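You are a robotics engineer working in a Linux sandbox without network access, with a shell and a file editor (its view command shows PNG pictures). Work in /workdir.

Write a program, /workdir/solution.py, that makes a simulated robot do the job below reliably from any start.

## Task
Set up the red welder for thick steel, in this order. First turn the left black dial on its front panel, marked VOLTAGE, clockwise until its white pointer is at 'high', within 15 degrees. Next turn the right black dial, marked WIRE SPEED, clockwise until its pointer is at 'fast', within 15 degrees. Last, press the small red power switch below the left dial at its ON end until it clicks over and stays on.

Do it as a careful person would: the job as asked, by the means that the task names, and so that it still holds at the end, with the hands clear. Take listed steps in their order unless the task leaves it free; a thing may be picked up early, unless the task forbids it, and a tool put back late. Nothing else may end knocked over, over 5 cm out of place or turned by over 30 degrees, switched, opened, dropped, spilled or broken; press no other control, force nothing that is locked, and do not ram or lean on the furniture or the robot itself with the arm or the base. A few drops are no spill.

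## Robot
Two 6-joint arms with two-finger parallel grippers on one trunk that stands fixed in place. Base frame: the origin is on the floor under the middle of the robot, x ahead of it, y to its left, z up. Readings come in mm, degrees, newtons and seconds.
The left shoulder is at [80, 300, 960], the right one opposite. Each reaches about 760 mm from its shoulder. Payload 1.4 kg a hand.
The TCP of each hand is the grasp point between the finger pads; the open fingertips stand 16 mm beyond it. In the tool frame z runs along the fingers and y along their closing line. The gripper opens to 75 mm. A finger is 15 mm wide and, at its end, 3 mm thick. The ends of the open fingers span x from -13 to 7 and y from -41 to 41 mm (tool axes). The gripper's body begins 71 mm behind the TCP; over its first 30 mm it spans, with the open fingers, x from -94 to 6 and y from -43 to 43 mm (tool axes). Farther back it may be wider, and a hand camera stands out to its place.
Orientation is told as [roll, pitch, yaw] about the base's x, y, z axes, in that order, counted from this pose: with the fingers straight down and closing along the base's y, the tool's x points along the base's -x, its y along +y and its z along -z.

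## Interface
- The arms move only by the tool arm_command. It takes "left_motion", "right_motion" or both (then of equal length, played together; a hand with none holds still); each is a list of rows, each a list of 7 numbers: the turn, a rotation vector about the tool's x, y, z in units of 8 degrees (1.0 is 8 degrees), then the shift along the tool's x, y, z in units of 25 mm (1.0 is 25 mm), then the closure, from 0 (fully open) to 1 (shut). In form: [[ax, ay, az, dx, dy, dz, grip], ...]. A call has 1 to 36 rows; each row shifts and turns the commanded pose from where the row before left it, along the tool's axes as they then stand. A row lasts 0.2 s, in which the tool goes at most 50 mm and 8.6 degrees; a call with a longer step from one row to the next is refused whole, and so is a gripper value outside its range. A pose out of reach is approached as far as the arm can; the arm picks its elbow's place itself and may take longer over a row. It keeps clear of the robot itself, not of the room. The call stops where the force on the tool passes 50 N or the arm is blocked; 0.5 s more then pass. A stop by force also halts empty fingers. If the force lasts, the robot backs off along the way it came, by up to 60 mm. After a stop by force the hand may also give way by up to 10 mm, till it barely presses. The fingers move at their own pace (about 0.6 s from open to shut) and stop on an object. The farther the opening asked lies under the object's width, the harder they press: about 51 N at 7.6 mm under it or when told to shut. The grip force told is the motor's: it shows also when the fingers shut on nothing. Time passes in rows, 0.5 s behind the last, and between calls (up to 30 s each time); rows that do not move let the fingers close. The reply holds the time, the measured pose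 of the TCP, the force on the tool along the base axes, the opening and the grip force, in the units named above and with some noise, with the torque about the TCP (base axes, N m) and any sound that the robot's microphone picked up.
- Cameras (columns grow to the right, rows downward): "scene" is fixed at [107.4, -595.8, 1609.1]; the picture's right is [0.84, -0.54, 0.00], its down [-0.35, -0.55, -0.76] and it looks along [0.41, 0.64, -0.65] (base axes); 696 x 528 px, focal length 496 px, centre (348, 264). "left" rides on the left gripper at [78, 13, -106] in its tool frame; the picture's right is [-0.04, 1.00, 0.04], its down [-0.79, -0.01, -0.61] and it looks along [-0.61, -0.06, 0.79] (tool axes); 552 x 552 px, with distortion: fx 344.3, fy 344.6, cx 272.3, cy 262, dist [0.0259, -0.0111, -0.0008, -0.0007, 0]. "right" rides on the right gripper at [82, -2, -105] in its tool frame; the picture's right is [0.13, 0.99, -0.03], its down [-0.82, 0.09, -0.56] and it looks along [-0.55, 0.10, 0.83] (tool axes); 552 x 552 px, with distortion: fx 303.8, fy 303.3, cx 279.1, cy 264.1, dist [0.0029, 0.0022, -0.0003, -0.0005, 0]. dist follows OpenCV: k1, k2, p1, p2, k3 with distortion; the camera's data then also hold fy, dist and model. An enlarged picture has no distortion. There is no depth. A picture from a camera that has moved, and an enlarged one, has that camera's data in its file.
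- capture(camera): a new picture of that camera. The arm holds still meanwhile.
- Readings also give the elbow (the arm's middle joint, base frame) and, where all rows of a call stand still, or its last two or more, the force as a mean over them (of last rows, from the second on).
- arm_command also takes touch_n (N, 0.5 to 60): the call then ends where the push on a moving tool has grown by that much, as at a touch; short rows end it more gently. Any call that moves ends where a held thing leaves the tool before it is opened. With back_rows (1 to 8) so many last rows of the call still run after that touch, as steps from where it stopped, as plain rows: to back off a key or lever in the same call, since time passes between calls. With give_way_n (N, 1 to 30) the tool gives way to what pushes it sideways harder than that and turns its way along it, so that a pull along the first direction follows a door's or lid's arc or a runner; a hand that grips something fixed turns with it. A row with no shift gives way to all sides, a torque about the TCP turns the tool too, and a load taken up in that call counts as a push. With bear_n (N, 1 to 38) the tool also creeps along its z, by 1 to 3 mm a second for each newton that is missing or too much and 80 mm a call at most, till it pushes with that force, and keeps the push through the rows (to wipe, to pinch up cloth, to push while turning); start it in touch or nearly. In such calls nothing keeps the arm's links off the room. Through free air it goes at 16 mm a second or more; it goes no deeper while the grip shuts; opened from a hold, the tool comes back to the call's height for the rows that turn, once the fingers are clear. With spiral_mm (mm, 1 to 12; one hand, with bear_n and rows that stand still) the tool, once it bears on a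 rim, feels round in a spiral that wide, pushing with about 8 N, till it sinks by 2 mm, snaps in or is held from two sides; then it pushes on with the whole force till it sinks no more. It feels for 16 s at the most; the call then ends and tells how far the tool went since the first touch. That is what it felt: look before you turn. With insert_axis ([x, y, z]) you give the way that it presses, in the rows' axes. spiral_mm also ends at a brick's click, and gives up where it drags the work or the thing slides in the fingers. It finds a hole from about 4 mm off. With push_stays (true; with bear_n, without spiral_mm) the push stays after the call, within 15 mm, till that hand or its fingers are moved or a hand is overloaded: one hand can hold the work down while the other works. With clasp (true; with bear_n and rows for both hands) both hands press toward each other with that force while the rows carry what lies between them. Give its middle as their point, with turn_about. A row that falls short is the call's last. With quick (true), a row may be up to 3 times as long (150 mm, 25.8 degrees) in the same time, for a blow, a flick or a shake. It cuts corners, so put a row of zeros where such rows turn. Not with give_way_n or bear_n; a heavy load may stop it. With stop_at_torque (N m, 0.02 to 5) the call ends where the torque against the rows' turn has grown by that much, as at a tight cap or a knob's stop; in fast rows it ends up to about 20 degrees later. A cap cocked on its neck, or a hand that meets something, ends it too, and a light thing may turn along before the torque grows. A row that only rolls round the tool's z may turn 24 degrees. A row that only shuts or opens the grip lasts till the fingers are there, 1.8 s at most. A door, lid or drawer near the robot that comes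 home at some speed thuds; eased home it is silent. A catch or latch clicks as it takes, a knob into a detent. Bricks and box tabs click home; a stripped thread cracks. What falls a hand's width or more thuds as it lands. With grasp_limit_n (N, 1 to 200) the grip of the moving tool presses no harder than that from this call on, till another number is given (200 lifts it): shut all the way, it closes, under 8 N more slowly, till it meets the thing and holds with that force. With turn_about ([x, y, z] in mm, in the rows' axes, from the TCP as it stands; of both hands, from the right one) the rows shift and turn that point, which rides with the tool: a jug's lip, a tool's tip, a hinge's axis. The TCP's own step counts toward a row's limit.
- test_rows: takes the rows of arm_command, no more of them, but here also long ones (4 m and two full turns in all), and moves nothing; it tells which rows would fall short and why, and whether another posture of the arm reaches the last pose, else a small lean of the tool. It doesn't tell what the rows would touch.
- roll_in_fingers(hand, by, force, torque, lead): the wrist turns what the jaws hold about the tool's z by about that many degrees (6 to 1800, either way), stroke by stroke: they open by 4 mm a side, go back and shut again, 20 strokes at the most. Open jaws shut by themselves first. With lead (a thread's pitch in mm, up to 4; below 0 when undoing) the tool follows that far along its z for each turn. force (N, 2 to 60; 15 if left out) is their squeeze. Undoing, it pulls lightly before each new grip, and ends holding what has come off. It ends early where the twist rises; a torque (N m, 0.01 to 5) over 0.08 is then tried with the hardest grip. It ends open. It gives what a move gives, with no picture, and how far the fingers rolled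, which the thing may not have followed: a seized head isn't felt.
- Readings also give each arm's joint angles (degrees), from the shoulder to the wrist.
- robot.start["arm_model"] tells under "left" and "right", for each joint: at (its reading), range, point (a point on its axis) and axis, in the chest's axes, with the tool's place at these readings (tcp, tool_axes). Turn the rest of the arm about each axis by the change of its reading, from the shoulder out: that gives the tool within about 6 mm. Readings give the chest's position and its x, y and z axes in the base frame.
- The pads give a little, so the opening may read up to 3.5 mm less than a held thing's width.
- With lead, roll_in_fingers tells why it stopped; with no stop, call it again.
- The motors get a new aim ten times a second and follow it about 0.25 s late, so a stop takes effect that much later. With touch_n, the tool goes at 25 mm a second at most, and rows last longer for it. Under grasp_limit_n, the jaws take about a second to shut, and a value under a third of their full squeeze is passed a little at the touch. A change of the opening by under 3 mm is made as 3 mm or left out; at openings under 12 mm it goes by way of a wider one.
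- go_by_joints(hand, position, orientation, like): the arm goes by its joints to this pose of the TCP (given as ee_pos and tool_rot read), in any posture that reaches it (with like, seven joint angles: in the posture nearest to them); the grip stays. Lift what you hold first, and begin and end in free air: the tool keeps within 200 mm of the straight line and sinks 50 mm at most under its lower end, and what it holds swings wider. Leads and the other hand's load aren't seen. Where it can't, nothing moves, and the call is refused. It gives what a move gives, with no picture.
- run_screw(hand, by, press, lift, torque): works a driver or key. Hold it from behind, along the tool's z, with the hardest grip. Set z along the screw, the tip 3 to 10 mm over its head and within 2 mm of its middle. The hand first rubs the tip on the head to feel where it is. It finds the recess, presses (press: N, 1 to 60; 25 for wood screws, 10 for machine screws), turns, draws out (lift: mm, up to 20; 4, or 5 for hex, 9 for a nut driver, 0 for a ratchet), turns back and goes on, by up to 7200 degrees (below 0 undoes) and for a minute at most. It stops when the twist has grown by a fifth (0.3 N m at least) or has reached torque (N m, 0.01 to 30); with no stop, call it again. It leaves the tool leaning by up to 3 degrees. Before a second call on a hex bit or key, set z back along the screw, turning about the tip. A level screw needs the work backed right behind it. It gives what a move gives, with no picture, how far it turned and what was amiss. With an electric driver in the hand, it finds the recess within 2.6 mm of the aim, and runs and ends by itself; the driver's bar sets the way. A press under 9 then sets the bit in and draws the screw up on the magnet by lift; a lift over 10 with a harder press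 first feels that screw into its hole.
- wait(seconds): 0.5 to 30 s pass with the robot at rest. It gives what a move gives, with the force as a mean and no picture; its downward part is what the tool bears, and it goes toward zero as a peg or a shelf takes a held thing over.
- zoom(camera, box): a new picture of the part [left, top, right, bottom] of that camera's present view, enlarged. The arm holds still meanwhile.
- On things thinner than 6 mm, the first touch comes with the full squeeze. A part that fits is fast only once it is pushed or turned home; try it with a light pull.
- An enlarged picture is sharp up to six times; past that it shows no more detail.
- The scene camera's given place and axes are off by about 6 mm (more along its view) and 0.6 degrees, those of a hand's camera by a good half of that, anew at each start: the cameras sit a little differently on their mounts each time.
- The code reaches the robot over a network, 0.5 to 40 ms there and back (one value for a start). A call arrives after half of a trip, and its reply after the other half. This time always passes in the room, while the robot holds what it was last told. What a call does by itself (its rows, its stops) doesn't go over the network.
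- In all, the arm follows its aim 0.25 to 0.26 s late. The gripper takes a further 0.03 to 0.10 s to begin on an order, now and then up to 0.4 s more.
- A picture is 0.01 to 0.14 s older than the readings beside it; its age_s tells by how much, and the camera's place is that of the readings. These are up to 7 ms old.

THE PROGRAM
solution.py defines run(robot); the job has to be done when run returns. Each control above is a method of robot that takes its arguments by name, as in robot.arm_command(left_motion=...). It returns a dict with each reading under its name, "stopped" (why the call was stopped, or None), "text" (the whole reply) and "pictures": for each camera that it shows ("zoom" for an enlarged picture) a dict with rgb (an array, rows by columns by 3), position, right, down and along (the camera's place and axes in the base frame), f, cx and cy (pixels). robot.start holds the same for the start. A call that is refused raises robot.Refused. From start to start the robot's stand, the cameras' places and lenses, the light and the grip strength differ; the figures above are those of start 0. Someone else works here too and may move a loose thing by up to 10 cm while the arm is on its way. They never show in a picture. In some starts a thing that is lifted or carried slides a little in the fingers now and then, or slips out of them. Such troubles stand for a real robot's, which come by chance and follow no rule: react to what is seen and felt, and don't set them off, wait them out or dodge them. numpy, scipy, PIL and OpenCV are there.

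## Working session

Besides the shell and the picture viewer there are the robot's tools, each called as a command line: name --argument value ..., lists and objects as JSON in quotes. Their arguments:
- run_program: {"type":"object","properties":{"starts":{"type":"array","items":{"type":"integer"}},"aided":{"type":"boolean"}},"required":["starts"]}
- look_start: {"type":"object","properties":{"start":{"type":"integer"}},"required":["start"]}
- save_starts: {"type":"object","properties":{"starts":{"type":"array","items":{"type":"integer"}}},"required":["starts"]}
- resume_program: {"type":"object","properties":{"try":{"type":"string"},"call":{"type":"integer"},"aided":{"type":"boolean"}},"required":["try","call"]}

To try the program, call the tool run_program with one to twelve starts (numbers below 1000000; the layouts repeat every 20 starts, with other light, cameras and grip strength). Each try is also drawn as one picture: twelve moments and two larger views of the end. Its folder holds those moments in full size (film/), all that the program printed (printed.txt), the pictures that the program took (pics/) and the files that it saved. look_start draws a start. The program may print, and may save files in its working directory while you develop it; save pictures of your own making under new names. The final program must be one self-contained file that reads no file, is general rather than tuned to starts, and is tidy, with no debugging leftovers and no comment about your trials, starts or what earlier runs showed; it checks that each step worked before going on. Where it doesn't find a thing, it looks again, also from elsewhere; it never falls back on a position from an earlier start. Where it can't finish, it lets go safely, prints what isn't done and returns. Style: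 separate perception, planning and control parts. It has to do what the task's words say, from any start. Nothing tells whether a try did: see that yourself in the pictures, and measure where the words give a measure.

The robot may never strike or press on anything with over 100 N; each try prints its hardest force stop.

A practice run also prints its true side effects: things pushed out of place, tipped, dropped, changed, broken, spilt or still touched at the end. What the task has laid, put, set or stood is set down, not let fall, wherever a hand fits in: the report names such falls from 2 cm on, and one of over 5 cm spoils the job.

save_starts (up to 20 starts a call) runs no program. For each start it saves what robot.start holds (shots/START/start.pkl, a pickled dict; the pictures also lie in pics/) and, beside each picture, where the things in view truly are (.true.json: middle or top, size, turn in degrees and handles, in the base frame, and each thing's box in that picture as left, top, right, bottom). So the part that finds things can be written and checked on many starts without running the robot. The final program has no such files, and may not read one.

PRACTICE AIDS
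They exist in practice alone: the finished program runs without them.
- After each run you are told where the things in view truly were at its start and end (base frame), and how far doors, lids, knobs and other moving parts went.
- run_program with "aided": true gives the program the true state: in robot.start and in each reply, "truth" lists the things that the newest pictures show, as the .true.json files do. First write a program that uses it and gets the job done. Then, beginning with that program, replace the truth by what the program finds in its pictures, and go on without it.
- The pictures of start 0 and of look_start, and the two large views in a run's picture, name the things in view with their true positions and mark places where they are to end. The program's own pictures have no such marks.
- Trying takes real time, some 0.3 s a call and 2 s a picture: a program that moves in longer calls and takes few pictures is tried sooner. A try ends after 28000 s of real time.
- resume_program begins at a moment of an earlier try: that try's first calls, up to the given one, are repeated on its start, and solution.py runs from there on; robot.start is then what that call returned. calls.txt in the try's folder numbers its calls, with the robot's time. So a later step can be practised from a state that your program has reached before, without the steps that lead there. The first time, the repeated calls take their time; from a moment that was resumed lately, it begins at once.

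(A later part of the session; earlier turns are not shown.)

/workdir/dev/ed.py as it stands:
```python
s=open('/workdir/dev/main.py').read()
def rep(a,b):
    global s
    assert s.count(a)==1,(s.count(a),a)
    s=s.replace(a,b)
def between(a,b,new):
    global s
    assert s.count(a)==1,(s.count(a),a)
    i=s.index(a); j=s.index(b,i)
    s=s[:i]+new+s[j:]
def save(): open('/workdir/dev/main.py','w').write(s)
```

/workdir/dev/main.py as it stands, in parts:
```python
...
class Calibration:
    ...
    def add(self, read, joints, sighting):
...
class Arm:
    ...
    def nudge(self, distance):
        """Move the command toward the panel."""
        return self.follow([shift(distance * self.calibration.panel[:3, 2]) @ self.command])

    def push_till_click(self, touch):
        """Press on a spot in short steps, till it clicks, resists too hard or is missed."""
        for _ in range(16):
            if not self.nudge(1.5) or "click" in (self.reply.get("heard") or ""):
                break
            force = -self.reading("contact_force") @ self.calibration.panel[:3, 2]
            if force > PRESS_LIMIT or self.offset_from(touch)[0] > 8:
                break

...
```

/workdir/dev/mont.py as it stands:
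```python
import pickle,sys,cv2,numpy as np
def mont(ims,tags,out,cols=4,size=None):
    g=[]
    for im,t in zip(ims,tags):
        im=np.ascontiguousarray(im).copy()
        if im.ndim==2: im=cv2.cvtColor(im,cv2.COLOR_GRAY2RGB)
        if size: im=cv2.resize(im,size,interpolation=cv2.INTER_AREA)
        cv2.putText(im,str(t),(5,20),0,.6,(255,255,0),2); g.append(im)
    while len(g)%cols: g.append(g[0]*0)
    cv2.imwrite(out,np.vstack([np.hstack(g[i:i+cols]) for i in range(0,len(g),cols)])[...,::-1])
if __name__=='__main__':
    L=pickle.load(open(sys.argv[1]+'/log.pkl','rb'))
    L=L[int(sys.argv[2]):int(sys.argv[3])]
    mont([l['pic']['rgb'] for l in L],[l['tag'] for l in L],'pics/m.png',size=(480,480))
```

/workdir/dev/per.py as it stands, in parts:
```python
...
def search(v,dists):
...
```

```bash
cd /workdir && grep -E "LOOK" runs/012_start26/log.txt | sed -E 's/ s 1.*corr/ corr/' | cut -c1-150; ls runs/012_start26/pics | head -80 | tr '\n' ' '; cat dev/data.py
```

```text
10  LOOK l 20 corr [0. 0. 0.] ptr [-29.8, 39.8] lamp False {'volt': -30.0, 'wire': 40.0, 'weld': -12.0} cpu 1.7
12  LOOK l 21 corr [0. 0. 0.] ptr [-29.9, 40.8] lamp False {'volt': -30.0, 'wire': 40.0, 'weld': -12.0} cpu 0.2
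14  LOOK l 21 corr [0. 0. 0.] ptr [-30.5, 40.8] lamp False {'volt': -30.0, 'wire': 40.0, 'weld': -12.0} cpu 0.2
16  LOOK l 16 corr [0. 0. 0.] ptr [-30.3, 40.7] lamp False {'volt': -30.0, 'wire': 40.0, 'weld': -12.0} cpu 0.2
18  LOOK l 19 corr [0. 0. 0.] ptr [-30.2, 41.2] lamp False {'volt': -30.0, 'wire': 40.0, 'weld': -12.0} cpu 0.3
20  LOOK l 18 corr [0. 0. 0.] ptr [-30.2, 41.4] lamp False {'volt': -30.0, 'wire': 40.0, 'weld': -12.0} cpu 0.3
22  LOOK l 14 corr [0. 0. 0.] ptr [-30.4, 41.1] lamp False {'volt': -30.0, 'wire': 40.0, 'weld': -12.0} cpu 0.4
23  LOOK l 14 corr [ 0.2  0.2 -0.6] ptr [-30.4, 41.3] lamp False {'volt': -30.0, 'wire': 40.0, 'weld': -12.0} cpu 0.1
25  LOOK l 18 corr [ 1.   0.2 -1. ] ptr [-30.3, 41.2] lamp False {'volt': -30.0, 'wire': 40.0, 'weld': -12.0} cpu 0.1
27  LOOK l 20 corr [0. 0. 0.] ptr [-30.2, 40.9] lamp False {'volt': -30.0, 'wire': 40.0, 'weld': -12.0} cpu 0.1
29  LOOK l 19 corr [ 0.7  0.5 -1.1] ptr [-30.4, 41.2] lamp False {'volt': -30.0, 'wire': 40.0, 'weld': -12.0} cpu 0.1
32  LOOK l 10 corr [ 1.4 -0.1 -1.1] ptr [-29.8, None] lamp False {'volt': -30.0, 'wire': 40.0, 'weld': -12.0} cpu 0.1
42  LOOK l 15 corr [-1.9  0.8  0.5] ptr [90.7, None] lamp False {'volt': 89.2, 'wire': 40.0, 'weld': -12.0} cpu 0.1
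44  LOOK l 17 corr [-1.4  1.   0.7] ptr [91.0, 41.4] lamp False {'volt': 89.2, 'wire': 40.0, 'weld': -12.0} cpu 0.1
46  LOOK l 20 corr [0. 0. 0.] ptr [90.3, 40.4] lamp False {'volt': 89.2, 'wire': 40.0, 'weld': -12.0} cpu 0.1
48  LOOK l 19 corr [ 1.   0.4 -1.1] ptr [90.2, 41.2] lamp False {'volt': 89.2, 'wire': 40.0, 'weld': -12.0} cpu 0.1
50  LOOK l 18 corr [-1.5  0.6  0.9] ptr [90.2, 41.3] lamp False {'volt': 89.2, 'wire': 40.0, 'weld': -12.0} cpu 0.1
52  LOOK l 18 corr [-0.9  0.8  1.2] ptr [90.4, 41.1] lamp False {'volt': 89.2, 'wire': 40.0, 'weld': -12.0} cpu 0.1
54  LOOK l 17 corr [ 0.3  1.2 -0.6] ptr [90.3, 41.3] lamp False {'volt': 89.2, 'wire': 40.0, 'weld': -12.0} cpu 0.1
57  LOOK l 10 corr [-0.   0.4 -0.2] ptr [90.9, 41.5] lamp False {'volt': 89.2, 'wire': 40.0, 'weld': -12.0} cpu 0.1
67  LOOK l 8 corr [-2.5  1.8  2.1] ptr [91.0, 115.6] lamp None {'volt': 89.2, 'wire': 114.6, 'weld': -12.0} cpu 0.1
69  LOOK l 18 corr [ 0.8  0.7 -0.2] ptr [90.5, 115.2] lamp False {'volt': 89.2, 'wire': 114.6, 'weld': -12.0} cpu 0.1
71  LOOK l 18 corr [-0.9  0.6  1.3] ptr [90.5, 114.8] lamp False {'volt': 89.2, 'wire': 114.6, 'weld': -12.0} cpu 0.1
73  LOOK l 17 corr [ 0.3  1.4 -0.6] ptr [90.2, 115.2] lamp False {'volt': 89.2, 'wire': 114.6, 'weld': -12.0} cpu 0.1
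77  LOOK l 13 corr [ 0.5 -0.8 -0.6] ptr [None, 115.5] lamp False {'volt': 89.2, 'wire': 114.6, 'weld': -12.0} cpu 0.1
88  LOOK l 12 corr [-1.8 -0.1  0.5] ptr [-4.0, 115.2] lamp True {'volt': 89.2, 'wire': 114.6, 'weld': 12.0} cpu 0.1
90  LOOK l 15 corr [-1.9  0.1  0.8] ptr [90.2, 115.1] lamp True {'volt': 89.2, 'wire': 114.6, 'weld': 12.0} cpu 0.1
92  LOOK l 20 corr [0. 0. 0.] ptr [90.6, 115.3] lamp True {'volt': 89.2, 'wire': 114.6, 'weld': 12.0} cpu 0.1
94  LOOK l 19 corr [-0.3  0.6 -0. ] ptr [90.3, 115.4] lamp True {'volt': 89.2, 'wire': 114.6, 'weld': 12.0} cpu 0.1
98  LOOK l 13 corr [ 0.7 -1.  -1. ] ptr [None, 115.5] lamp True {'volt': 89.2, 'wire': 114.6, 'weld': 12.0} cpu 0.1
122  LOOK l 13 corr [ 0.5 -1.  -0.9] ptr [None, 115.6] lamp True {'volt': 89.2, 'wire': 114.6, 'weld': 12.0} cpu 0.1
146  LOOK l 15 corr [ 0.6 -0.9 -0.8] ptr [None, 115.4] lamp True {'volt': 89.2, 'wire': 114.6, 'weld': 12.0} cpu 0.1
170  LOOK l 14 corr [ 0.6 -1.1 -0.9] ptr [None, 115.3] lamp True {'volt': 89.2, 'wire': 114.6, 'weld': 12.0} cpu 0.1
000_left.json 000_left.png 000_right.json 000_right.png 000_scene.json 000_scene.png 013_left.json 013_left.png 016_left.json 016_left.png 018_left.json 018_left.png 021_left.json 021_left.png 024_left.json 024_left.png 026_left.json 026_left.png 029_left.json 029_left.png 030_left.json 030_left.png 032_left.json 032_left.png 034_left.json 034_left.png 037_left.json 037_left.png 040_left.json 040_left.png 052_left.json 052_left.png 055_left.json 055_left.png 057_left.json 057_left.png 060_left.json 060_left.png 062_left.json 062_left.png 064_left.json 064_left.png 067_left.json 067_left.png 070_left.json 070_left.png 082_left.json 082_left.png 085_left.json 085_left.png 087_left.json 087_left.png 089_left.json 089_left.png 094_left.json 094_left.png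 106_left.json 106_left.png 108_left.json 108_left.png 111_left.json 111_left.png 113_left.json 113_left.png 118_left.json 118_left.png 144_left.json 144_left.png 170_left.json 170_left.png 196_left.json 196_left.png import sys, pickle, glob, json, numpy as np, cv2
sys.path.insert(0,'dev')
from main import *
from mont import mont
from PIL import Image
np.set_printoptions(precision=2,suppress=True,linewidth=200)
def looks(pattern):
    for run in sorted(glob.glob(f'runs/{pattern}')):
        try: L=[l for l in pickle.load(open(run+'/log.pkl','rb')) if l['kind']=='look']
        except FileNotFoundError: continue
        F=sorted(glob.glob(run+'/pics/*.png'))[3:]
        if len(F)!=len(L): print('skip',run,len(F),len(L)); continue
        for l,f in zip(L,F):
            j=json.load(open(f[:-4]+'.json')); j['rgb']=np.array(Image.open(f).convert('RGB'))
            l['view']=View(j); l['tag']=f"{run.split('start')[1]}:{l['n']}"; l['run']=run
            yield l
```

View /workdir/runs/012_start26/pics/106_left.png

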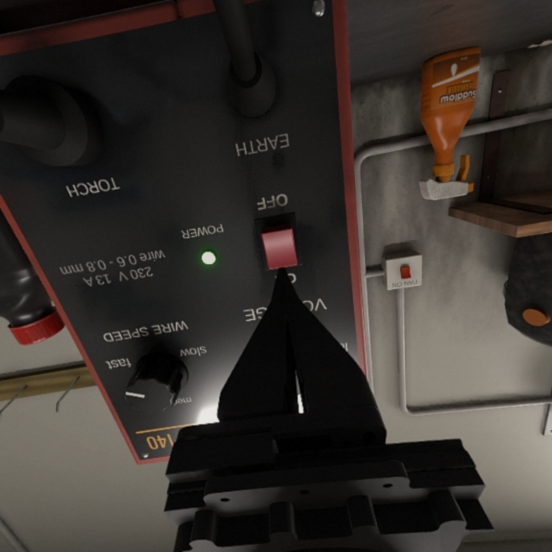

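```bash
cd /workdir && cat > dev/edit6.py <<'E'
from ed import *
rep("        for _ in range(16):\n            if not self.nudge(1.5)","        for _ in range(26):\n            if not self.nudge(1.5)")
save()
E
python3 dev/edit6.py && cp dev/main.py solution.py && python3 - <<'E'
import ast,re,collections
src=open('/workdir/solution.py').read(); t=ast.parse(src)
print('max line',max(map(len,src.splitlines())))
names=set()
for n in ast.walk(t):
    if isinstance(n,(ast.FunctionDef,ast.ClassDef)): names.add(n.name)
    elif isinstance(n,ast.Name) and isinstance(n.ctx,ast.Store): names.add(n.id)
    elif isinstance(n,ast.Attribute) and isinstance(n.ctx,ast.Store): names.add(n.attr)
    elif isinstance(n,ast.alias): names.add(n.asname or n.name)
print('used once:',[n for n in names if len(re.findall(r'\b'+n+r'\b',src))<2])
print([l for l in src.splitlines() if re.search(r'open\(|truth|pickle|imwrite|TODO',l)])
E
```

```text
max line 99
used once: ['run']
[]
```

run_program --starts '[1040,2141,3262,4383,5404,6525,7646,8767,9888,10909,12010,13131]'

```text
start 1040: the program ran to its end; ended at 160 s after 86 calls; force stops 0; side effects: none; picture: runs/013_start1040/film.png
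truly, at the start (base frame, mm): voltage dial middle [698.0, 70.0, 1094.0], turned to -30.0 degrees (shut -90.0, open 90.0); wire speed dial middle [711.0, -36.0, 1094.0], turned to 40.0 degrees (shut -120.0, open 120.0); welder power switch middle [704.0, 75.0, 1002.0], turned to -12.0 degrees (shut -12.0, open 12.0); vice screw bar middle [400.0, -234.0, 901.0], turned to 0.0 degrees (shut 0.0, open 200.0); vice jaw middle [472.0, -225.0, 925.0], slid to 0.0 (shut 0.0, open 78.0); magnetic earth clamp middle [578.0, 280.0, 889.0], turned -83.0 degrees; earth lead middle [427.0, 153.0, 669.0]; short steel tube middle [673.0, 438.0, 915.0], turned -83.0 degrees; short steel tube middle [726.0, 513.0, 915.0], turned -94.0 degrees; white spirit bottle middle [678.0, -171.0, 975.0], turned -20.0 degrees; steel practice plate middle [654.0, 602.0, 859.0], turned -81.0 degrees; sanding block middle [799.0, 381.0, 871.0], turned 26.0 degrees; lid middle [678.0, -171.0, 1085.0], turned -20.0 degrees
truly, at the end (base frame, mm): voltage dial middle [698.0, 70.0, 1094.0], turned to 89.6 degrees (shut -90.0, open 90.0); wire speed dial middle [711.0, -36.0, 1094.0], turned to 113.9 degrees (shut -120.0, open 120.0); welder power switch middle [704.0, 75.0, 1003.0], turned to 12.0 degrees (shut -12.0, open 12.0); vice screw bar middle [400.0, -234.0, 901.0], turned to 0.0 degrees (shut 0.0, open 200.0); vice jaw middle [472.0, -225.0, 925.0], slid to 0.0 (shut 0.0, open 78.0); lid middle [678.0, -171.0, 1085.0], turned -20.0 degrees
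truly, parts that move: voltage dial turns from -90 (shut) to 90 (open) degrees: -30 at the start, -30.3 to 89.6 on the way, 89.6 at the end; wire speed dial turns from -120 (shut) to 120 (open) degrees: 40 at the start, 40 to 113.9 on the way, 113.9 at the end; welder power switch turns from -12 (shut) to 12 (open) degrees: -12 at the start, -12 to 12 on the way, 12 at the end; vice screw bar turns from 0 (shut) to 200 (open) degrees: 0 at the start, 0 to 0 on the way, 0 at the end; vice jaw slides from 0 (shut) to 78 (open) mm: 0 at the start, 0 to 0 on the way, 0 at the end; wire spool door turns from 0 (shut) to 90 (open) degrees: 0 at the start, 0 to 0 on the way, 0 at the end; gas valve turns from 0 (shut) to 180 (open) degrees: 0 at the start, 0 to 0 on the way, 0 at the end; flow gauge needle turns from -120 (shut) to 120 (open) degrees: -120 at the start, -120 to -120 on the way, -120 at the end
Done: VOLTAGE to 'high'
Done: WIRE SPEED to 'fast'
Done: power switch on

start 2141: the program ran to its end; ended at 121 s after 70 calls; force stops 0; side effects: none; picture: runs/013_start2141/film.png
truly, at the start (base frame, mm): voltage dial middle [688.0, 110.0, 1186.0], turned to -30.0 degrees (shut -90.0, open 90.0); wire speed dial middle [680.0, -6.0, 1186.0], turned to 40.0 degrees (shut -120.0, open 120.0); welder power switch middle [695.0, 115.0, 1085.0], turned to -12.0 degrees (shut -12.0, open 12.0); earth lead middle [414.0, 253.0, 723.0]; vice jaw middle [388.0, -162.0, 1001.0], slid to -0.0 (shut 0.0, open 84.0); vice screw bar middle [309.0, -157.0, 976.0], turned to -0.0 degrees (shut 0.0, open 200.0); magnetic earth clamp middle [600.0, 359.0, 962.0], turned -94.0 degrees; water bottle middle [638.0, -220.0, 1069.0], turned 177.0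 degrees
truly, at the end (base frame, mm): voltage dial middle [688.0, 110.0, 1186.0], turned to 89.7 degrees (shut -90.0, open 90.0); wire speed dial middle [680.0, -6.0, 1186.0], turned to 114.0 degrees (shut -120.0, open 120.0); welder power switch middle [695.0, 115.0, 1087.0], turned to 11.9 degrees (shut -12.0, open 12.0); vice jaw middle [388.0, -162.0, 1001.0], slid to -0.0 (shut 0.0, open 84.0); vice screw bar middle [309.0, -157.0, 976.0], turned to -0.0 degrees (shut 0.0, open 200.0); water bottle cap middle [638.0, -220.0, 1206.0], turned 177.0 degrees; water bottle middle [638.0, -220.0, 1069.0], turned 177.0 degrees; magnetic earth clamp middle [600.0, 359.0, 962.0], turned -94.0 degrees
truly, parts that move: voltage dial turns from -90 (shut) to 90 (open) degrees: -30 at the start, -30.1 to 89.7 on the way, 89.7 at the end; wire speed dial turns from -120 (shut) to 120 (open) degrees: 40 at the start, 40 to 114 on the way, 114 at the end; welder power switch turns from -12 (shut) to 12 (open) degrees: -12 at the start, -12 to 11.9 on the way, 11.9 at the end; vice jaw slides from 0 (shut) to 84 (open) mm: -0 at the start, -0 to -0 on the way, -0 at the end; vice screw bar turns from 0 (shut) to 200 (open) degrees: -0 at the start, -0 to -0 on the way, -0 at the end; wire spool door turns from 0 (shut) to 90 (open) degrees: 0 at the start, 0 to 0 on the way, 0 at the end; gas valve turns from 0 (shut) to 180 (open) degrees: 0 at the start, 0 to 0 on the way, 0 at the end
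Done: VOLTAGE to 'high'
Done: WIRE SPEED to 'fast'
Done: power switch on

start 3262: the program ran to its end; ended at 153 s after 85 calls; force stops 0; side effects: none; picture: runs/013_start3262/film.png
truly, at the start (base frame, mm): voltage dial middle [657.0, -84.0, 1053.0], turned to -30.0 degrees (shut -90.0, open 90.0); wire speed dial middle [647.0, -186.0, 1053.0], turned to 40.0 degrees (shut -120.0, open 120.0); welder power switch middle [664.0, -80.0, 964.0], turned to -12.0 degrees (shut -12.0, open 12.0); vice jaw middle [384.0, -314.0, 890.0], slid to 0.0 (shut 0.0, open 75.0); vice screw bar middle [314.0, -307.0, 868.0], turned to 0.0 degrees (shut 0.0, open 200.0); spray can middle [605.0, -371.0, 908.0], turned 82.0 degrees; lid middle [605.0, -371.0, 986.0], turned 82.0 degrees; magnetic earth clamp middle [588.0, 138.0, 856.0], turned -96.0 degrees; white spirit bottle middle [744.0, -323.0, 938.0], turned 16.0 degrees; earth lead middle [419.0, 50.0, 644.0]; penetrating oil can middle [803.0, 46.0, 900.0], turned -127.0 degrees; lid middle [803.0, 46.0, 968.0], turned -127.0 degrees; steel practice plate middle [744.0, 554.0, 827.0], turned -100.0 degrees; wire spool door middle [857.0, -45.0, 1044.0], turned to 0.0 degrees (shut 0.0, open 90.0)
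truly, at the end (base frame, mm): voltage dial middle [657.0, -84.0, 1053.0], turned to 89.5 degrees (shut -90.0, open 90.0); wire speed dial middle [647.0, -186.0, 1053.0], turned to 114.8 degrees (shut -120.0, open 120.0); welder power switch middle [664.0, -80.0, 966.0], turned to 11.9 degrees (shut -12.0, open 12.0); vice jaw middle [384.0, -314.0, 890.0], slid to 0.0 (shut 0.0, open 75.0); vice screw bar middle [314.0, -307.0, 868.0], turned to 0.0 degrees (shut 0.0, open 200.0); lid middle [605.0, -371.0, 986.0], turned 82.0 degrees; spray can middle [605.0, -371.0, 908.0], turned 82.0 degrees
truly, parts that move: voltage dial turns from -90 (shut) to 90 (open) degrees: -30 at the start, -30.1 to 89.5 on the way, 89.5 at the end; wire speed dial turns from -120 (shut) to 120 (open) degrees: 40 at the start, 40 to 114.8 on the way, 114.8 at the end; welder power switch turns from -12 (shut) to 12 (open) degrees: -12 at the start, -12 to 11.9 on the way, 11.9 at the end; vice jaw slides from 0 (shut) to 75 (open) mm: 0 at the start, 0 to 0 on the way, 0 at the end; vice screw bar turns from 0 (shut) to 200 (open) degrees: 0 at the start, 0 to 0 on the way, 0 at the end; wire spool door turns from 0 (shut) to 90 (open) degrees: 0 at the start, 0 to 0 on the way, 0 at the end; gas valve turns from 0 (shut) to 180 (open) degrees: 0 at the start, 0 to 0 on the way, 0 at the end
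Done: VOLTAGE to 'high'
Done: WIRE SPEED to 'fast'
Done: power switch on

start 4383: the program ran to its end; ended at 164 s after 86 calls; force stops 0; side effects: none; picture: runs/013_start4383/film.png
truly, at the start (base frame, mm): voltage dial middle [714.0, 31.0, 1043.0], turned to -30.0 degrees (shut -90.0, open 90.0); wire speed dial middle [711.0, -72.0, 1043.0], turned to 40.0 degrees (shut -120.0, open 120.0); welder power switch middle [721.0, 35.0, 953.0], turned to -12.0 degrees (shut -12.0, open 12.0); vice screw bar middle [386.0, -215.0, 857.0], turned to 0.0 degrees (shut 0.0, open 200.0); vice jaw middle [456.0, -218.0, 879.0], slid to 0.0 (shut 0.0, open 75.0); magnetic earth clamp middle [630.0, 249.0, 845.0], turned -92.0 degrees; earth lead middle [467.0, 150.0, 633.0]; short steel tube middle [743.0, 385.0, 870.0], turned -92.0 degrees; short steel tube middle [755.0, 450.0, 870.0], turned -92.0 degrees; steel practice plate middle [735.0, 546.0, 816.0], turned -91.0 degrees
truly, at the end (base frame, mm): voltage dial middle [714.0, 31.0, 1043.0], turned to 89.5 degrees (shut -90.0, open 90.0); wire speed dial middle [711.0, -72.0, 1043.0], turned to 115.5 degrees (shut -120.0, open 120.0); welder power switch middle [721.0, 35.0, 955.0], turned to 11.9 degrees (shut -12.0, open 12.0); vice jaw middle [456.0, -218.0, 879.0], slid to 0.0 (shut 0.0, open 75.0); vice screw bar middle [386.0, -215.0, 857.0], turned to 0.0 degrees (shut 0.0, open 200.0)
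truly, parts that move: voltage dial turns from -90 (shut) to 90 (open) degrees: -30 at the start, -30.1 to 89.5 on the way, 89.5 at the end; wire speed dial turns from -120 (shut) to 120 (open) degrees: 40 at the start, 40 to 115.5 on the way, 115.5 at the end; welder power switch turns from -12 (shut) to 12 (open) degrees: -12 at the start, -12 to 11.9 on the way, 11.9 at the end; vice screw bar turns from 0 (shut) to 200 (open) degrees: 0 at the start, 0 to 0 on the way, 0 at the end; vice jaw slides from 0 (shut) to 75 (open) mm: 0 at the start, 0 to 0 on the way, 0 at the end; wire spool door turns from 0 (shut) to 90 (open) degrees: 0 at the start, 0 to 0 on the way, 0 at the end; gas valve turns from 0 (shut) to 180 (open) degrees: 0 at the start, 0 to 0 on the way, 0 at the end
Done: VOLTAGE to 'high'
Done: WIRE SPEED to 'fast'
Done: power switch on

start 5404: the program ran to its end; ended at 163 s after 87 calls; force stops 0; side effects: none; picture: runs/013_start5404/film.png
truly, at the start (base frame, mm): voltage dial middle [711.0, 64.0, 1034.0], turned to -30.0 degrees (shut -90.0, open 90.0); wire speed dial middle [715.0, -37.0, 1034.0], turned to 40.0 degrees (shut -120.0, open 120.0); welder power switch middle [717.0, 69.0, 945.0], turned to -12.0 degrees (shut -12.0, open 12.0); vice screw bar middle [407.0, -204.0, 850.0], turned to -0.0 degrees (shut 0.0, open 200.0); vice jaw middle [476.0, -201.0, 872.0], slid to -0.0 (shut 0.0, open 74.0); magnetic earth clamp middle [611.0, 272.0, 838.0], turned -87.0 degrees; earth lead middle [458.0, 162.0, 628.0]; short steel tube middle [712.0, 416.0, 863.0], turned -87.0 degrees; short steel tube middle [718.0, 481.0, 863.0], turned -87.0 degrees; steel practice plate middle [705.0, 572.0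, 810.0], turned -85.0 degrees; sanding block middle [829.0, 359.0, 821.0], turned -20.0 degrees; rusty coil spring middle [829.0, 223.0, 951.0], turned -159.0 degrees
truly, at the end (base frame, mm): voltage dial middle [711.0, 64.0, 1034.0], turned to 89.9 degrees (shut -90.0, open 90.0); wire speed dial middle [715.0, -37.0, 1034.0], turned to 115.2 degrees (shut -120.0, open 120.0); welder power switch middle [717.0, 69.0, 947.0], turned to 12.0 degrees (shut -12.0, open 12.0); vice screw bar middle [407.0, -204.0, 850.0], turned to -0.0 degrees (shut 0.0, open 200.0); vice jaw middle [476.0, -201.0, 872.0], slid to -0.0 (shut 0.0, open 74.0)
truly, parts that move: voltage dial turns from -90 (shut) to 90 (open) degrees: -30 at the start, -30 to 90 on the way, 89.9 at the end; wire speed dial turns from -120 (shut) to 120 (open) degrees: 40 at the start, 40 to 115.2 on the way, 115.2 at the end; welder power switch turns from -12 (shut) to 12 (open) degrees: -12 at the start, -12 to 12 on the way, 12 at the end; vice screw bar turns from 0 (shut) to 200 (open) degrees: -0 at the start, -0 to -0 on the way, -0 at the end; vice jaw slides from 0 (shut) to 74 (open) mm: -0 at the start, -0 to -0 on the way, -0 at the end; wire spool door turns from 0 (shut) to 90 (open) degrees: 0 at the start, 0 to 0 on the way, 0 at the end; wire spool turns from 0 (shut) to 360 (open) degrees: 0 at the start, 0 to 0 on the way, 0 at the end; gas valve turns from 0 (shut) to 180 (open) degrees: 0 at the start, 0 to 0 on the way, 0 at the end
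Done: VOLTAGE to 'high'
Done: WIRE SPEED to 'fast'
Done: power switch on

start 6525: the program ran to its end; ended at 210 s after 133 calls; force stops 0; side effects: none; picture: runs/013_start6525/film.png
truly, at the start (base frame, mm): voltage dial middle [756.0, 15.0, 1191.0], turned to -30.0 degrees (shut -90.0, open 90.0); wire speed dial middle [757.0, -102.0, 1191.0], turned to 40.0 degrees (shut -120.0, open 120.0); welder power switch middle [764.0, 20.0, 1090.0], turned to -12.0 degrees (shut -12.0, open 12.0); vice screw bar middle [396.0, -278.0, 980.0], turned to -0.0 degrees (shut 0.0, open 200.0); vice jaw middle [475.0, -278.0, 1006.0], slid to -0.0 (shut 0.0, open 85.0); earth lead middle [473.0, 139.0, 726.0]; magnetic earth clamp middle [652.0, 258.0, 967.0], turned -90.0 degrees
truly, at the end (base frame, mm): voltage dial middle [756.0, 15.0, 1191.0], turned to 90.0 degrees (shut -90.0, open 90.0); wire speed dial middle [757.0, -102.0, 1191.0], turned to 114.9 degrees (shut -120.0, open 120.0); welder power switch middle [764.0, 20.0, 1091.0], turned to 12.0 degrees (shut -12.0, open 12.0); vice jaw middle [475.0, -278.0, 1006.0], slid to -0.0 (shut 0.0, open 85.0); magnetic earth clamp middle [652.0, 258.0, 967.0], turned -90.0 degrees
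truly, parts that move: voltage dial turns from -90 (shut) to 90 (open) degrees: -30 at the start, -30.7 to 90 on the way, 90 at the end; wire speed dial turns from -120 (shut) to 120 (open) degrees: 40 at the start, 40 to 114.9 on the way, 114.9 at the end; welder power switch turns from -12 (shut) to 12 (open) degrees: -12 at the start, -12 to 12 on the way, 12 at the end; vice screw bar turns from 0 (shut) to 200 (open) degrees: -0 at the start, -0 to -0 on the way, -0 at the end; vice jaw slides from 0 (shut) to 85 (open) mm: -0 at the start, -0 to -0 on the way, -0 at the end; wire spool door turns from 0 (shut) to 90 (open) degrees: 0 at the start, 0 to 0 on the way, 0 at the end; gas valve turns from 0 (shut) to 180 (open) degrees: 0 at the start, 0 to 0 on the way, 0 at the end; flow gauge needle turns from -120 (shut) to 120 (open) degrees: -120 at the start, -120 to -120 on the way, -120 at the end
Done: VOLTAGE to 'high'
Done: WIRE SPEED to 'fast'
Done: power switch on

start 7646: the program ran to its end; ended at 125 s after 76 calls; force stops 0; side effects: none; picture: runs/013_start7646/film.png
truly, at the start (base frame, mm): voltage dial middle [655.0, 104.0, 1199.0], turned to -30.0 degrees (shut -90.0, open 90.0); wire speed dial middle [660.0, -13.0, 1199.0], turned to 40.0 degrees (shut -120.0, open 120.0); welder power switch middle [662.0, 109.0, 1097.0], turned to -12.0 degrees (shut -12.0, open 12.0); vice screw bar middle [304.0, -204.0, 987.0], turned to -0.0 degrees (shut 0.0, open 200.0); vice jaw middle [383.0, -200.0, 1013.0], slid to -0.0 (shut 0.0, open 85.0); magnetic earth clamp middle [542.0, 344.0, 974.0], turned -88.0 degrees; short steel tube middle [642.0, 512.0, 1002.0], turned -109.0 degrees; earth lead middle [366.0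, 218.0, 732.0]
truly, at the end (base frame, mm): voltage dial middle [655.0, 104.0, 1199.0], turned to 89.5 degrees (shut -90.0, open 90.0); wire speed dial middle [660.0, -13.0, 1199.0], turned to 114.1 degrees (shut -120.0, open 120.0); welder power switch middle [662.0, 109.0, 1099.0], turned to 12.0 degrees (shut -12.0, open 12.0); vice jaw middle [383.0, -200.0, 1013.0], slid to -0.0 (shut 0.0, open 85.0); vice screw bar middle [304.0, -204.0, 987.0], turned to -0.0 degrees (shut 0.0, open 200.0); magnetic earth clamp middle [542.0, 344.0, 974.0], turned -88.0 degrees; short steel tube middle [642.0, 512.0, 1002.0], turned -109.0 degrees
truly, parts that move: voltage dial turns from -90 (shut) to 90 (open) degrees: -30 at the start, -30 to 89.5 on the way, 89.5 at the end; wire speed dial turns from -120 (shut) to 120 (open) degrees: 40 at the start, 40 to 114.1 on the way, 114.1 at the end; welder power switch turns from -12 (shut) to 12 (open) degrees: -12 at the start, -12 to 12 on the way, 12 at the end; vice screw bar turns from 0 (shut) to 200 (open) degrees: -0 at the start, -0 to -0 on the way, -0 at the end; vice jaw slides from 0 (shut) to 85 (open) mm: -0 at the start, -0 to -0 on the way, -0 at the end; wire spool door turns from 0 (shut) to 90 (open) degrees: 0 at the start, 0 to 0 on the way, 0 at the end; gas valve turns from 0 (shut) to 180 (open) degrees: 0 at the start, 0 to 0 on the way, 0 at the end
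Done: VOLTAGE to 'high'
Done: WIRE SPEED to 'fast'
Done: power switch on

start 8767: the program ran to its end; ended at 150 s after 84 calls; force stops 0; side effects: none; picture: runs/013_start8767/film.png
truly, at the start (base frame, mm): voltage dial middle [686.0, 24.0, 1083.0], turned to -30.0 degrees (shut -90.0, open 90.0); wire speed dial middle [690.0, -82.0, 1083.0], turned to 40.0 degrees (shut -120.0, open 120.0); welder power switch middle [692.0, 29.0, 991.0], turned to -12.0 degrees (shut -12.0, open 12.0); vice screw bar middle [369.0, -254.0, 892.0], turned to 0.0 degrees (shut 0.0, open 200.0); vice jaw middle [441.0, -251.0, 915.0], slid to 0.0 (shut 0.0, open 77.0); magnetic earth clamp middle [582.0, 240.0, 879.0], turned -88.0 degrees; earth lead middle [423.0, 126.0, 661.0]; short steel tube middle [663.0, 411.0, 905.0], turned -61.0 degrees; short steel tube middle [686.0, 328.0, 905.0], turned -126.0 degrees; steel practice plate middle [701.0, 537.0, 850.0], turned -97.0 degrees; sanding block middle [790.0, 332.0, 862.0], turned 41.0 degrees; penetrating oil can middle [811.0, 161.0, 925.0], turned 68.0 degrees
truly, at the end (base frame, mm): voltage dial middle [686.0, 24.0, 1083.0], turned to 90.0 degrees (shut -90.0, open 90.0); wire speed dial middle [690.0, -82.0, 1083.0], turned to 116.0 degrees (shut -120.0, open 120.0); welder power switch middle [692.0, 29.0, 992.0], turned to 11.9 degrees (shut -12.0, open 12.0); vice jaw middle [441.0, -251.0, 915.0], slid to 0.0 (shut 0.0, open 77.0); vice screw bar middle [369.0, -254.0, 892.0], turned to 0.0 degrees (shut 0.0, open 200.0)
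truly, parts that move: voltage dial turns from -90 (shut) to 90 (open) degrees: -30 at the start, -30 to 90 on the way, 90 at the end; wire speed dial turns from -120 (shut) to 120 (open) degrees: 40 at the start, 40 to 116 on the way, 116 at the end; welder power switch turns from -12 (shut) to 12 (open) degrees: -12 at the start, -12 to 12 on the way, 11.9 at the end; vice screw bar turns from 0 (shut) to 200 (open) degrees: 0 at the start, 0 to 0 on the way, 0 at the end; vice jaw slides from 0 (shut) to 77 (open) mm: 0 at the start, 0 to 0 on the way, 0 at the end; wire spool door turns from 0 (shut) to 90 (open) degrees: 0 at the start, 0 to 0 on the way, 0 at the end; gas valve turns from 0 (shut) to 180 (open) degrees: 0 at the start, 0 to 0 on the way, 0 at the end
Done: VOLTAGE to 'high'
Done: WIRE SPEED to 'fast'
Done: power switch on

start 9888: the program ran to its end; ended at 176 s after 102 calls; force stops 0; side effects: none; picture: runs/013_start9888/film.png
truly, at the start (base frame, mm): voltage dial middle [733.0, 70.0, 1189.0], turned to -30.0 degrees (shut -90.0, open 90.0); wire speed dial middle [742.0, -47.0, 1189.0], turned to 40.0 degrees (shut -120.0, open 120.0); welder power switch middle [740.0, 76.0, 1088.0], turned to -12.0 degrees (shut -12.0, open 12.0); vice screw bar middle [393.0, -248.0, 978.0], turned to 0.0 degrees (shut 0.0, open 200.0); vice jaw middle [472.0, -242.0, 1004.0], slid to 0.0 (shut 0.0, open 85.0); earth lead middle [441.0, 174.0, 724.0]; magnetic earth clamp middle [612.0, 305.0, 965.0], turned -86.0 degrees; short steel tube middle [694.0, 495.0, 993.0], turned -122.0 degrees
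truly, at the end (base frame, mm): voltage dial middle [733.0, 70.0, 1189.0], turned to 89.6 degrees (shut -90.0, open 90.0); wire speed dial middle [742.0, -47.0, 1189.0], turned to 114.2 degrees (shut -120.0, open 120.0); welder power switch middle [740.0, 76.0, 1089.0], turned to 12.0 degrees (shut -12.0, open 12.0); vice screw bar middle [393.0, -248.0, 978.0], turned to 0.0 degrees (shut 0.0, open 200.0); vice jaw middle [472.0, -242.0, 1004.0], slid to 0.0 (shut 0.0, open 85.0); magnetic earth clamp middle [612.0, 305.0, 965.0], turned -86.0 degrees
truly, parts that move: voltage dial turns from -90 (shut) to 90 (open) degrees: -30 at the start, -30 to 89.6 on the way, 89.6 at the end; wire speed dial turns from -120 (shut) to 120 (open) degrees: 40 at the start, 40 to 114.2 on the way, 114.2 at the end; welder power switch turns from -12 (shut) to 12 (open) degrees: -12 at the start, -12 to 12 on the way, 12 at the end; vice screw bar turns from 0 (shut) to 200 (open) degrees: 0 at the start, 0 to 0 on the way, 0 at the end; vice jaw slides from 0 (shut) to 85 (open) mm: 0 at the start, 0 to 0 on the way, 0 at the end; wire spool door turns from 0 (shut) to 90 (open) degrees: 0 at the start, 0 to 0 on the way, 0 at the end; gas valve turns from 0 (shut) to 180 (open) degrees: 0 at the start, 0 to 0 on the way, 0 at the end; flow gauge needle turns from -120 (shut) to 120 (open) degrees: -120 at the start, -120 to -120 on the way, -120 at the end
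Done: VOLTAGE to 'high'
Done: WIRE SPEED to 'fast'
Done: power switch on

start 10909: the program ran to its end; ended at 150 s after 82 calls; force stops 0; side effects: none; picture: runs/013_start10909/film.png
truly, at the start (base frame, mm): voltage dial middle [665.0, -69.0, 1084.0], turned to -30.0 degrees (shut -90.0, open 90.0); wire speed dial middle [654.0, -174.0, 1084.0], turned to 40.0 degrees (shut -120.0, open 120.0); welder power switch middle [672.0, -64.0, 992.0], turned to -12.0 degrees (shut -12.0, open 12.0); vice jaw middle [380.0, -305.0, 915.0], slid to 0.0 (shut 0.0, open 77.0); water bottle middle [582.0, -361.0, 977.0], turned 102.0 degrees; vice screw bar middle [309.0, -297.0, 892.0], turned to 0.0 degrees (shut 0.0, open 200.0); magnetic earth clamp middle [596.0, 162.0, 880.0], turned -96.0 degrees; water bottle cap middle [582.0, -361.0, 1102.0], turned 102.0 degrees; earth lead middle [420.0, 73.0, 660.0]; rusty coil spring middle [758.0, -350.0, 998.0], turned -59.0 degrees; steel practice plate middle [741.0, 458.0, 850.0], turned -94.0 degrees
truly, at the end (base frame, mm): voltage dial middle [665.0, -69.0, 1084.0], turned to 89.2 degrees (shut -90.0, open 90.0); wire speed dial middle [654.0, -174.0, 1084.0], turned to 115.2 degrees (shut -120.0, open 120.0); welder power switch middle [672.0, -64.0, 993.0], turned to 11.9 degrees (shut -12.0, open 12.0); water bottle cap middle [582.0, -361.0, 1102.0], turned 102.0 degrees; vice jaw middle [380.0, -305.0, 915.0], slid to 0.0 (shut 0.0, open 77.0); vice screw bar middle [309.0, -297.0, 892.0], turned to 0.0 degrees (shut 0.0, open 200.0); water bottle middle [582.0, -361.0, 977.0], turned 102.0 degrees
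truly, parts that move: voltage dial turns from -90 (shut) to 90 (open) degrees: -30 at the start, -30.2 to 89.2 on the way, 89.2 at the end; wire speed dial turns from -120 (shut) to 120 (open) degrees: 40 at the start, 40 to 115.2 on the way, 115.2 at the end; welder power switch turns from -12 (shut) to 12 (open) degrees: -12 at the start, -12 to 11.9 on the way, 11.9 at the end; vice jaw slides from 0 (shut) to 77 (open) mm: 0 at the start, 0 to 0 on the way, 0 at the end; vice screw bar turns from 0 (shut) to 200 (open) degrees: 0 at the start, 0 to 0 on the way, 0 at the end; gas valve turns from 0 (shut) to 180 (open) degrees: 0 at the start, 0 to 0 on the way, 0 at the end; wire spool door turns from 0 (shut) to 90 (open) degrees: 0 at the start, 0 to 0 on the way, 0 at the end; flow gauge needle turns from -120 (shut) to 120 (open) degrees: -120 at the start, -120 to -120 on the way, -120 at the end
Done: VOLTAGE to 'high'
Done: WIRE SPEED to 'fast'
Done: power switch on

start 12010: the program ran to its end; ended at 158 s after 87 calls; force stops 0; side effects: none; picture: runs/013_start12010/film.png
truly, at the start (base frame, mm): voltage dial middle [705.0, -91.0, 1043.0], turned to -30.0 degrees (shut -90.0, open 90.0); wire speed dial middle [696.0, -193.0, 1043.0], turned to 40.0 degrees (shut -120.0, open 120.0); welder power switch middle [712.0, -87.0, 954.0], turned to -12.0 degrees (shut -12.0, open 12.0); vice screw bar middle [364.0, -317.0, 857.0], turned to 0.0 degrees (shut 0.0, open 200.0); vice jaw middle [433.0, -324.0, 880.0], slid to 0.0 (shut 0.0, open 75.0); magnetic earth clamp middle [634.0, 132.0, 845.0], turned -95.0 degrees; short steel tube middle [738.0, 223.0, 870.0], turned -61.0 degrees; earth lead middle [466.0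, 42.0, 633.0]; short steel tube middle [771.0, 326.0, 870.0], turned -95.0 degrees; steel practice plate middle [770.0, 420.0, 817.0], turned -93.0 degrees
truly, at the end (base frame, mm): voltage dial middle [705.0, -91.0, 1043.0], turned to 89.7 degrees (shut -90.0, open 90.0); wire speed dial middle [696.0, -193.0, 1043.0], turned to 115.1 degrees (shut -120.0, open 120.0); welder power switch middle [712.0, -87.0, 955.0], turned to 12.0 degrees (shut -12.0, open 12.0); vice jaw middle [433.0, -324.0, 880.0], slid to 0.0 (shut 0.0, open 75.0); vice screw bar middle [364.0, -317.0, 857.0], turned to 0.0 degrees (shut 0.0, open 200.0)
truly, parts that move: voltage dial turns from -90 (shut) to 90 (open) degrees: -30 at the start, -30.2 to 89.7 on the way, 89.7 at the end; wire speed dial turns from -120 (shut) to 120 (open) degrees: 40 at the start, 40 to 115.1 on the way, 115.1 at the end; welder power switch turns from -12 (shut) to 12 (open) degrees: -12 at the start, -12 to 12 on the way, 12 at the end; vice screw bar turns from 0 (shut) to 200 (open) degrees: 0 at the start, 0 to 0 on the way, 0 at the end; vice jaw slides from 0 (shut) to 75 (open) mm: 0 at the start, 0 to 0 on the way, 0 at the end; wire spool door turns from 0 (shut) to 90 (open) degrees: 0 at the start, 0 to 0 on the way, 0 at the end; gas valve turns from 0 (shut) to 180 (open) degrees: 0 at the start, 0 to 0 on the way, 0 at the end; degreaser spray bottle trigger turns from 0 (shut) to 20 (open) degrees: -0 at the start, -0 to -0 on the way, -0 at the end
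Done: VOLTAGE to 'high'
Done: WIRE SPEED to 'fast'
Done: power switch on

start 13131: the program ran to its end; ended at 170 s after 99 calls; force stops 0; side effects: none; picture: runs/013_start13131/film.png
truly, at the start (base frame, mm): voltage dial middle [736.0, 26.0, 1157.0], turned to -30.0 degrees (shut -90.0, open 90.0); wire speed dial middle [737.0, -87.0, 1157.0], turned to 40.0 degrees (shut -120.0, open 120.0); welder power switch middle [743.0, 31.0, 1058.0], turned to -12.0 degrees (shut -12.0, open 12.0); vice screw bar middle [387.0, -260.0, 952.0], turned to -0.0 degrees (shut 0.0, open 200.0); vice jaw middle [464.0, -259.0, 977.0], slid to -0.0 (shut 0.0, open 82.0); magnetic earth clamp middle [634.0, 261.0, 939.0], turned -90.0 degrees; earth lead middle [461.0, 145.0, 706.0]; rusty coil spring middle [686.0, -270.0, 1065.0], turned -81.0 degrees; short steel tube middle [771.0, 380.0, 967.0], turned -99.0 degrees; wood varnish tin middle [820.0, 196.0, 965.0], turned -71.0 degrees
truly, at the end (base frame, mm): voltage dial middle [736.0, 26.0, 1157.0], turned to 89.8 degrees (shut -90.0, open 90.0); wire speed dial middle [737.0, -87.0, 1157.0], turned to 113.9 degrees (shut -120.0, open 120.0); welder power switch middle [743.0, 31.0, 1060.0], turned to 12.0 degrees (shut -12.0, open 12.0); vice screw bar middle [387.0, -260.0, 952.0], turned to -0.0 degrees (shut 0.0, open 200.0); vice jaw middle [464.0, -259.0, 977.0], slid to -0.0 (shut 0.0, open 82.0); rusty coil spring middle [686.0, -270.0, 1065.0], turned -81.0 degrees; magnetic earth clamp middle [634.0, 261.0, 939.0], turned -90.0 degrees
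truly, parts that move: voltage dial turns from -90 (shut) to 90 (open) degrees: -30 at the start, -30 to 89.8 on the way, 89.8 at the end; wire speed dial turns from -120 (shut) to 120 (open) degrees: 40 at the start, 40 to 113.9 on the way, 113.9 at the end; welder power switch turns from -12 (shut) to 12 (open) degrees: -12 at the start, -12 to 12 on the way, 12 at the end; vice screw bar turns from 0 (shut) to 200 (open) degrees: -0 at the start, -0 to -0 on the way, -0 at the end; vice jaw slides from 0 (shut) to 82 (open) mm: -0 at the start, -0 to -0 on the way, -0 at the end; wire spool door turns from 0 (shut) to 90 (open) degrees: 0 at the start, 0 to 0 on the way, 0 at the end; gas valve turns from 0 (shut) to 180 (open) degrees: 0 at the start, 0 to 0 on the way, 0 at the end; flow gauge needle turns from -120 (shut) to 120 (open) degrees: -120 at the start, -120 to -120 on the way, -120 at the end
Done: VOLTAGE to 'high'
Done: WIRE SPEED to 'fast'
Done: power switch on
```

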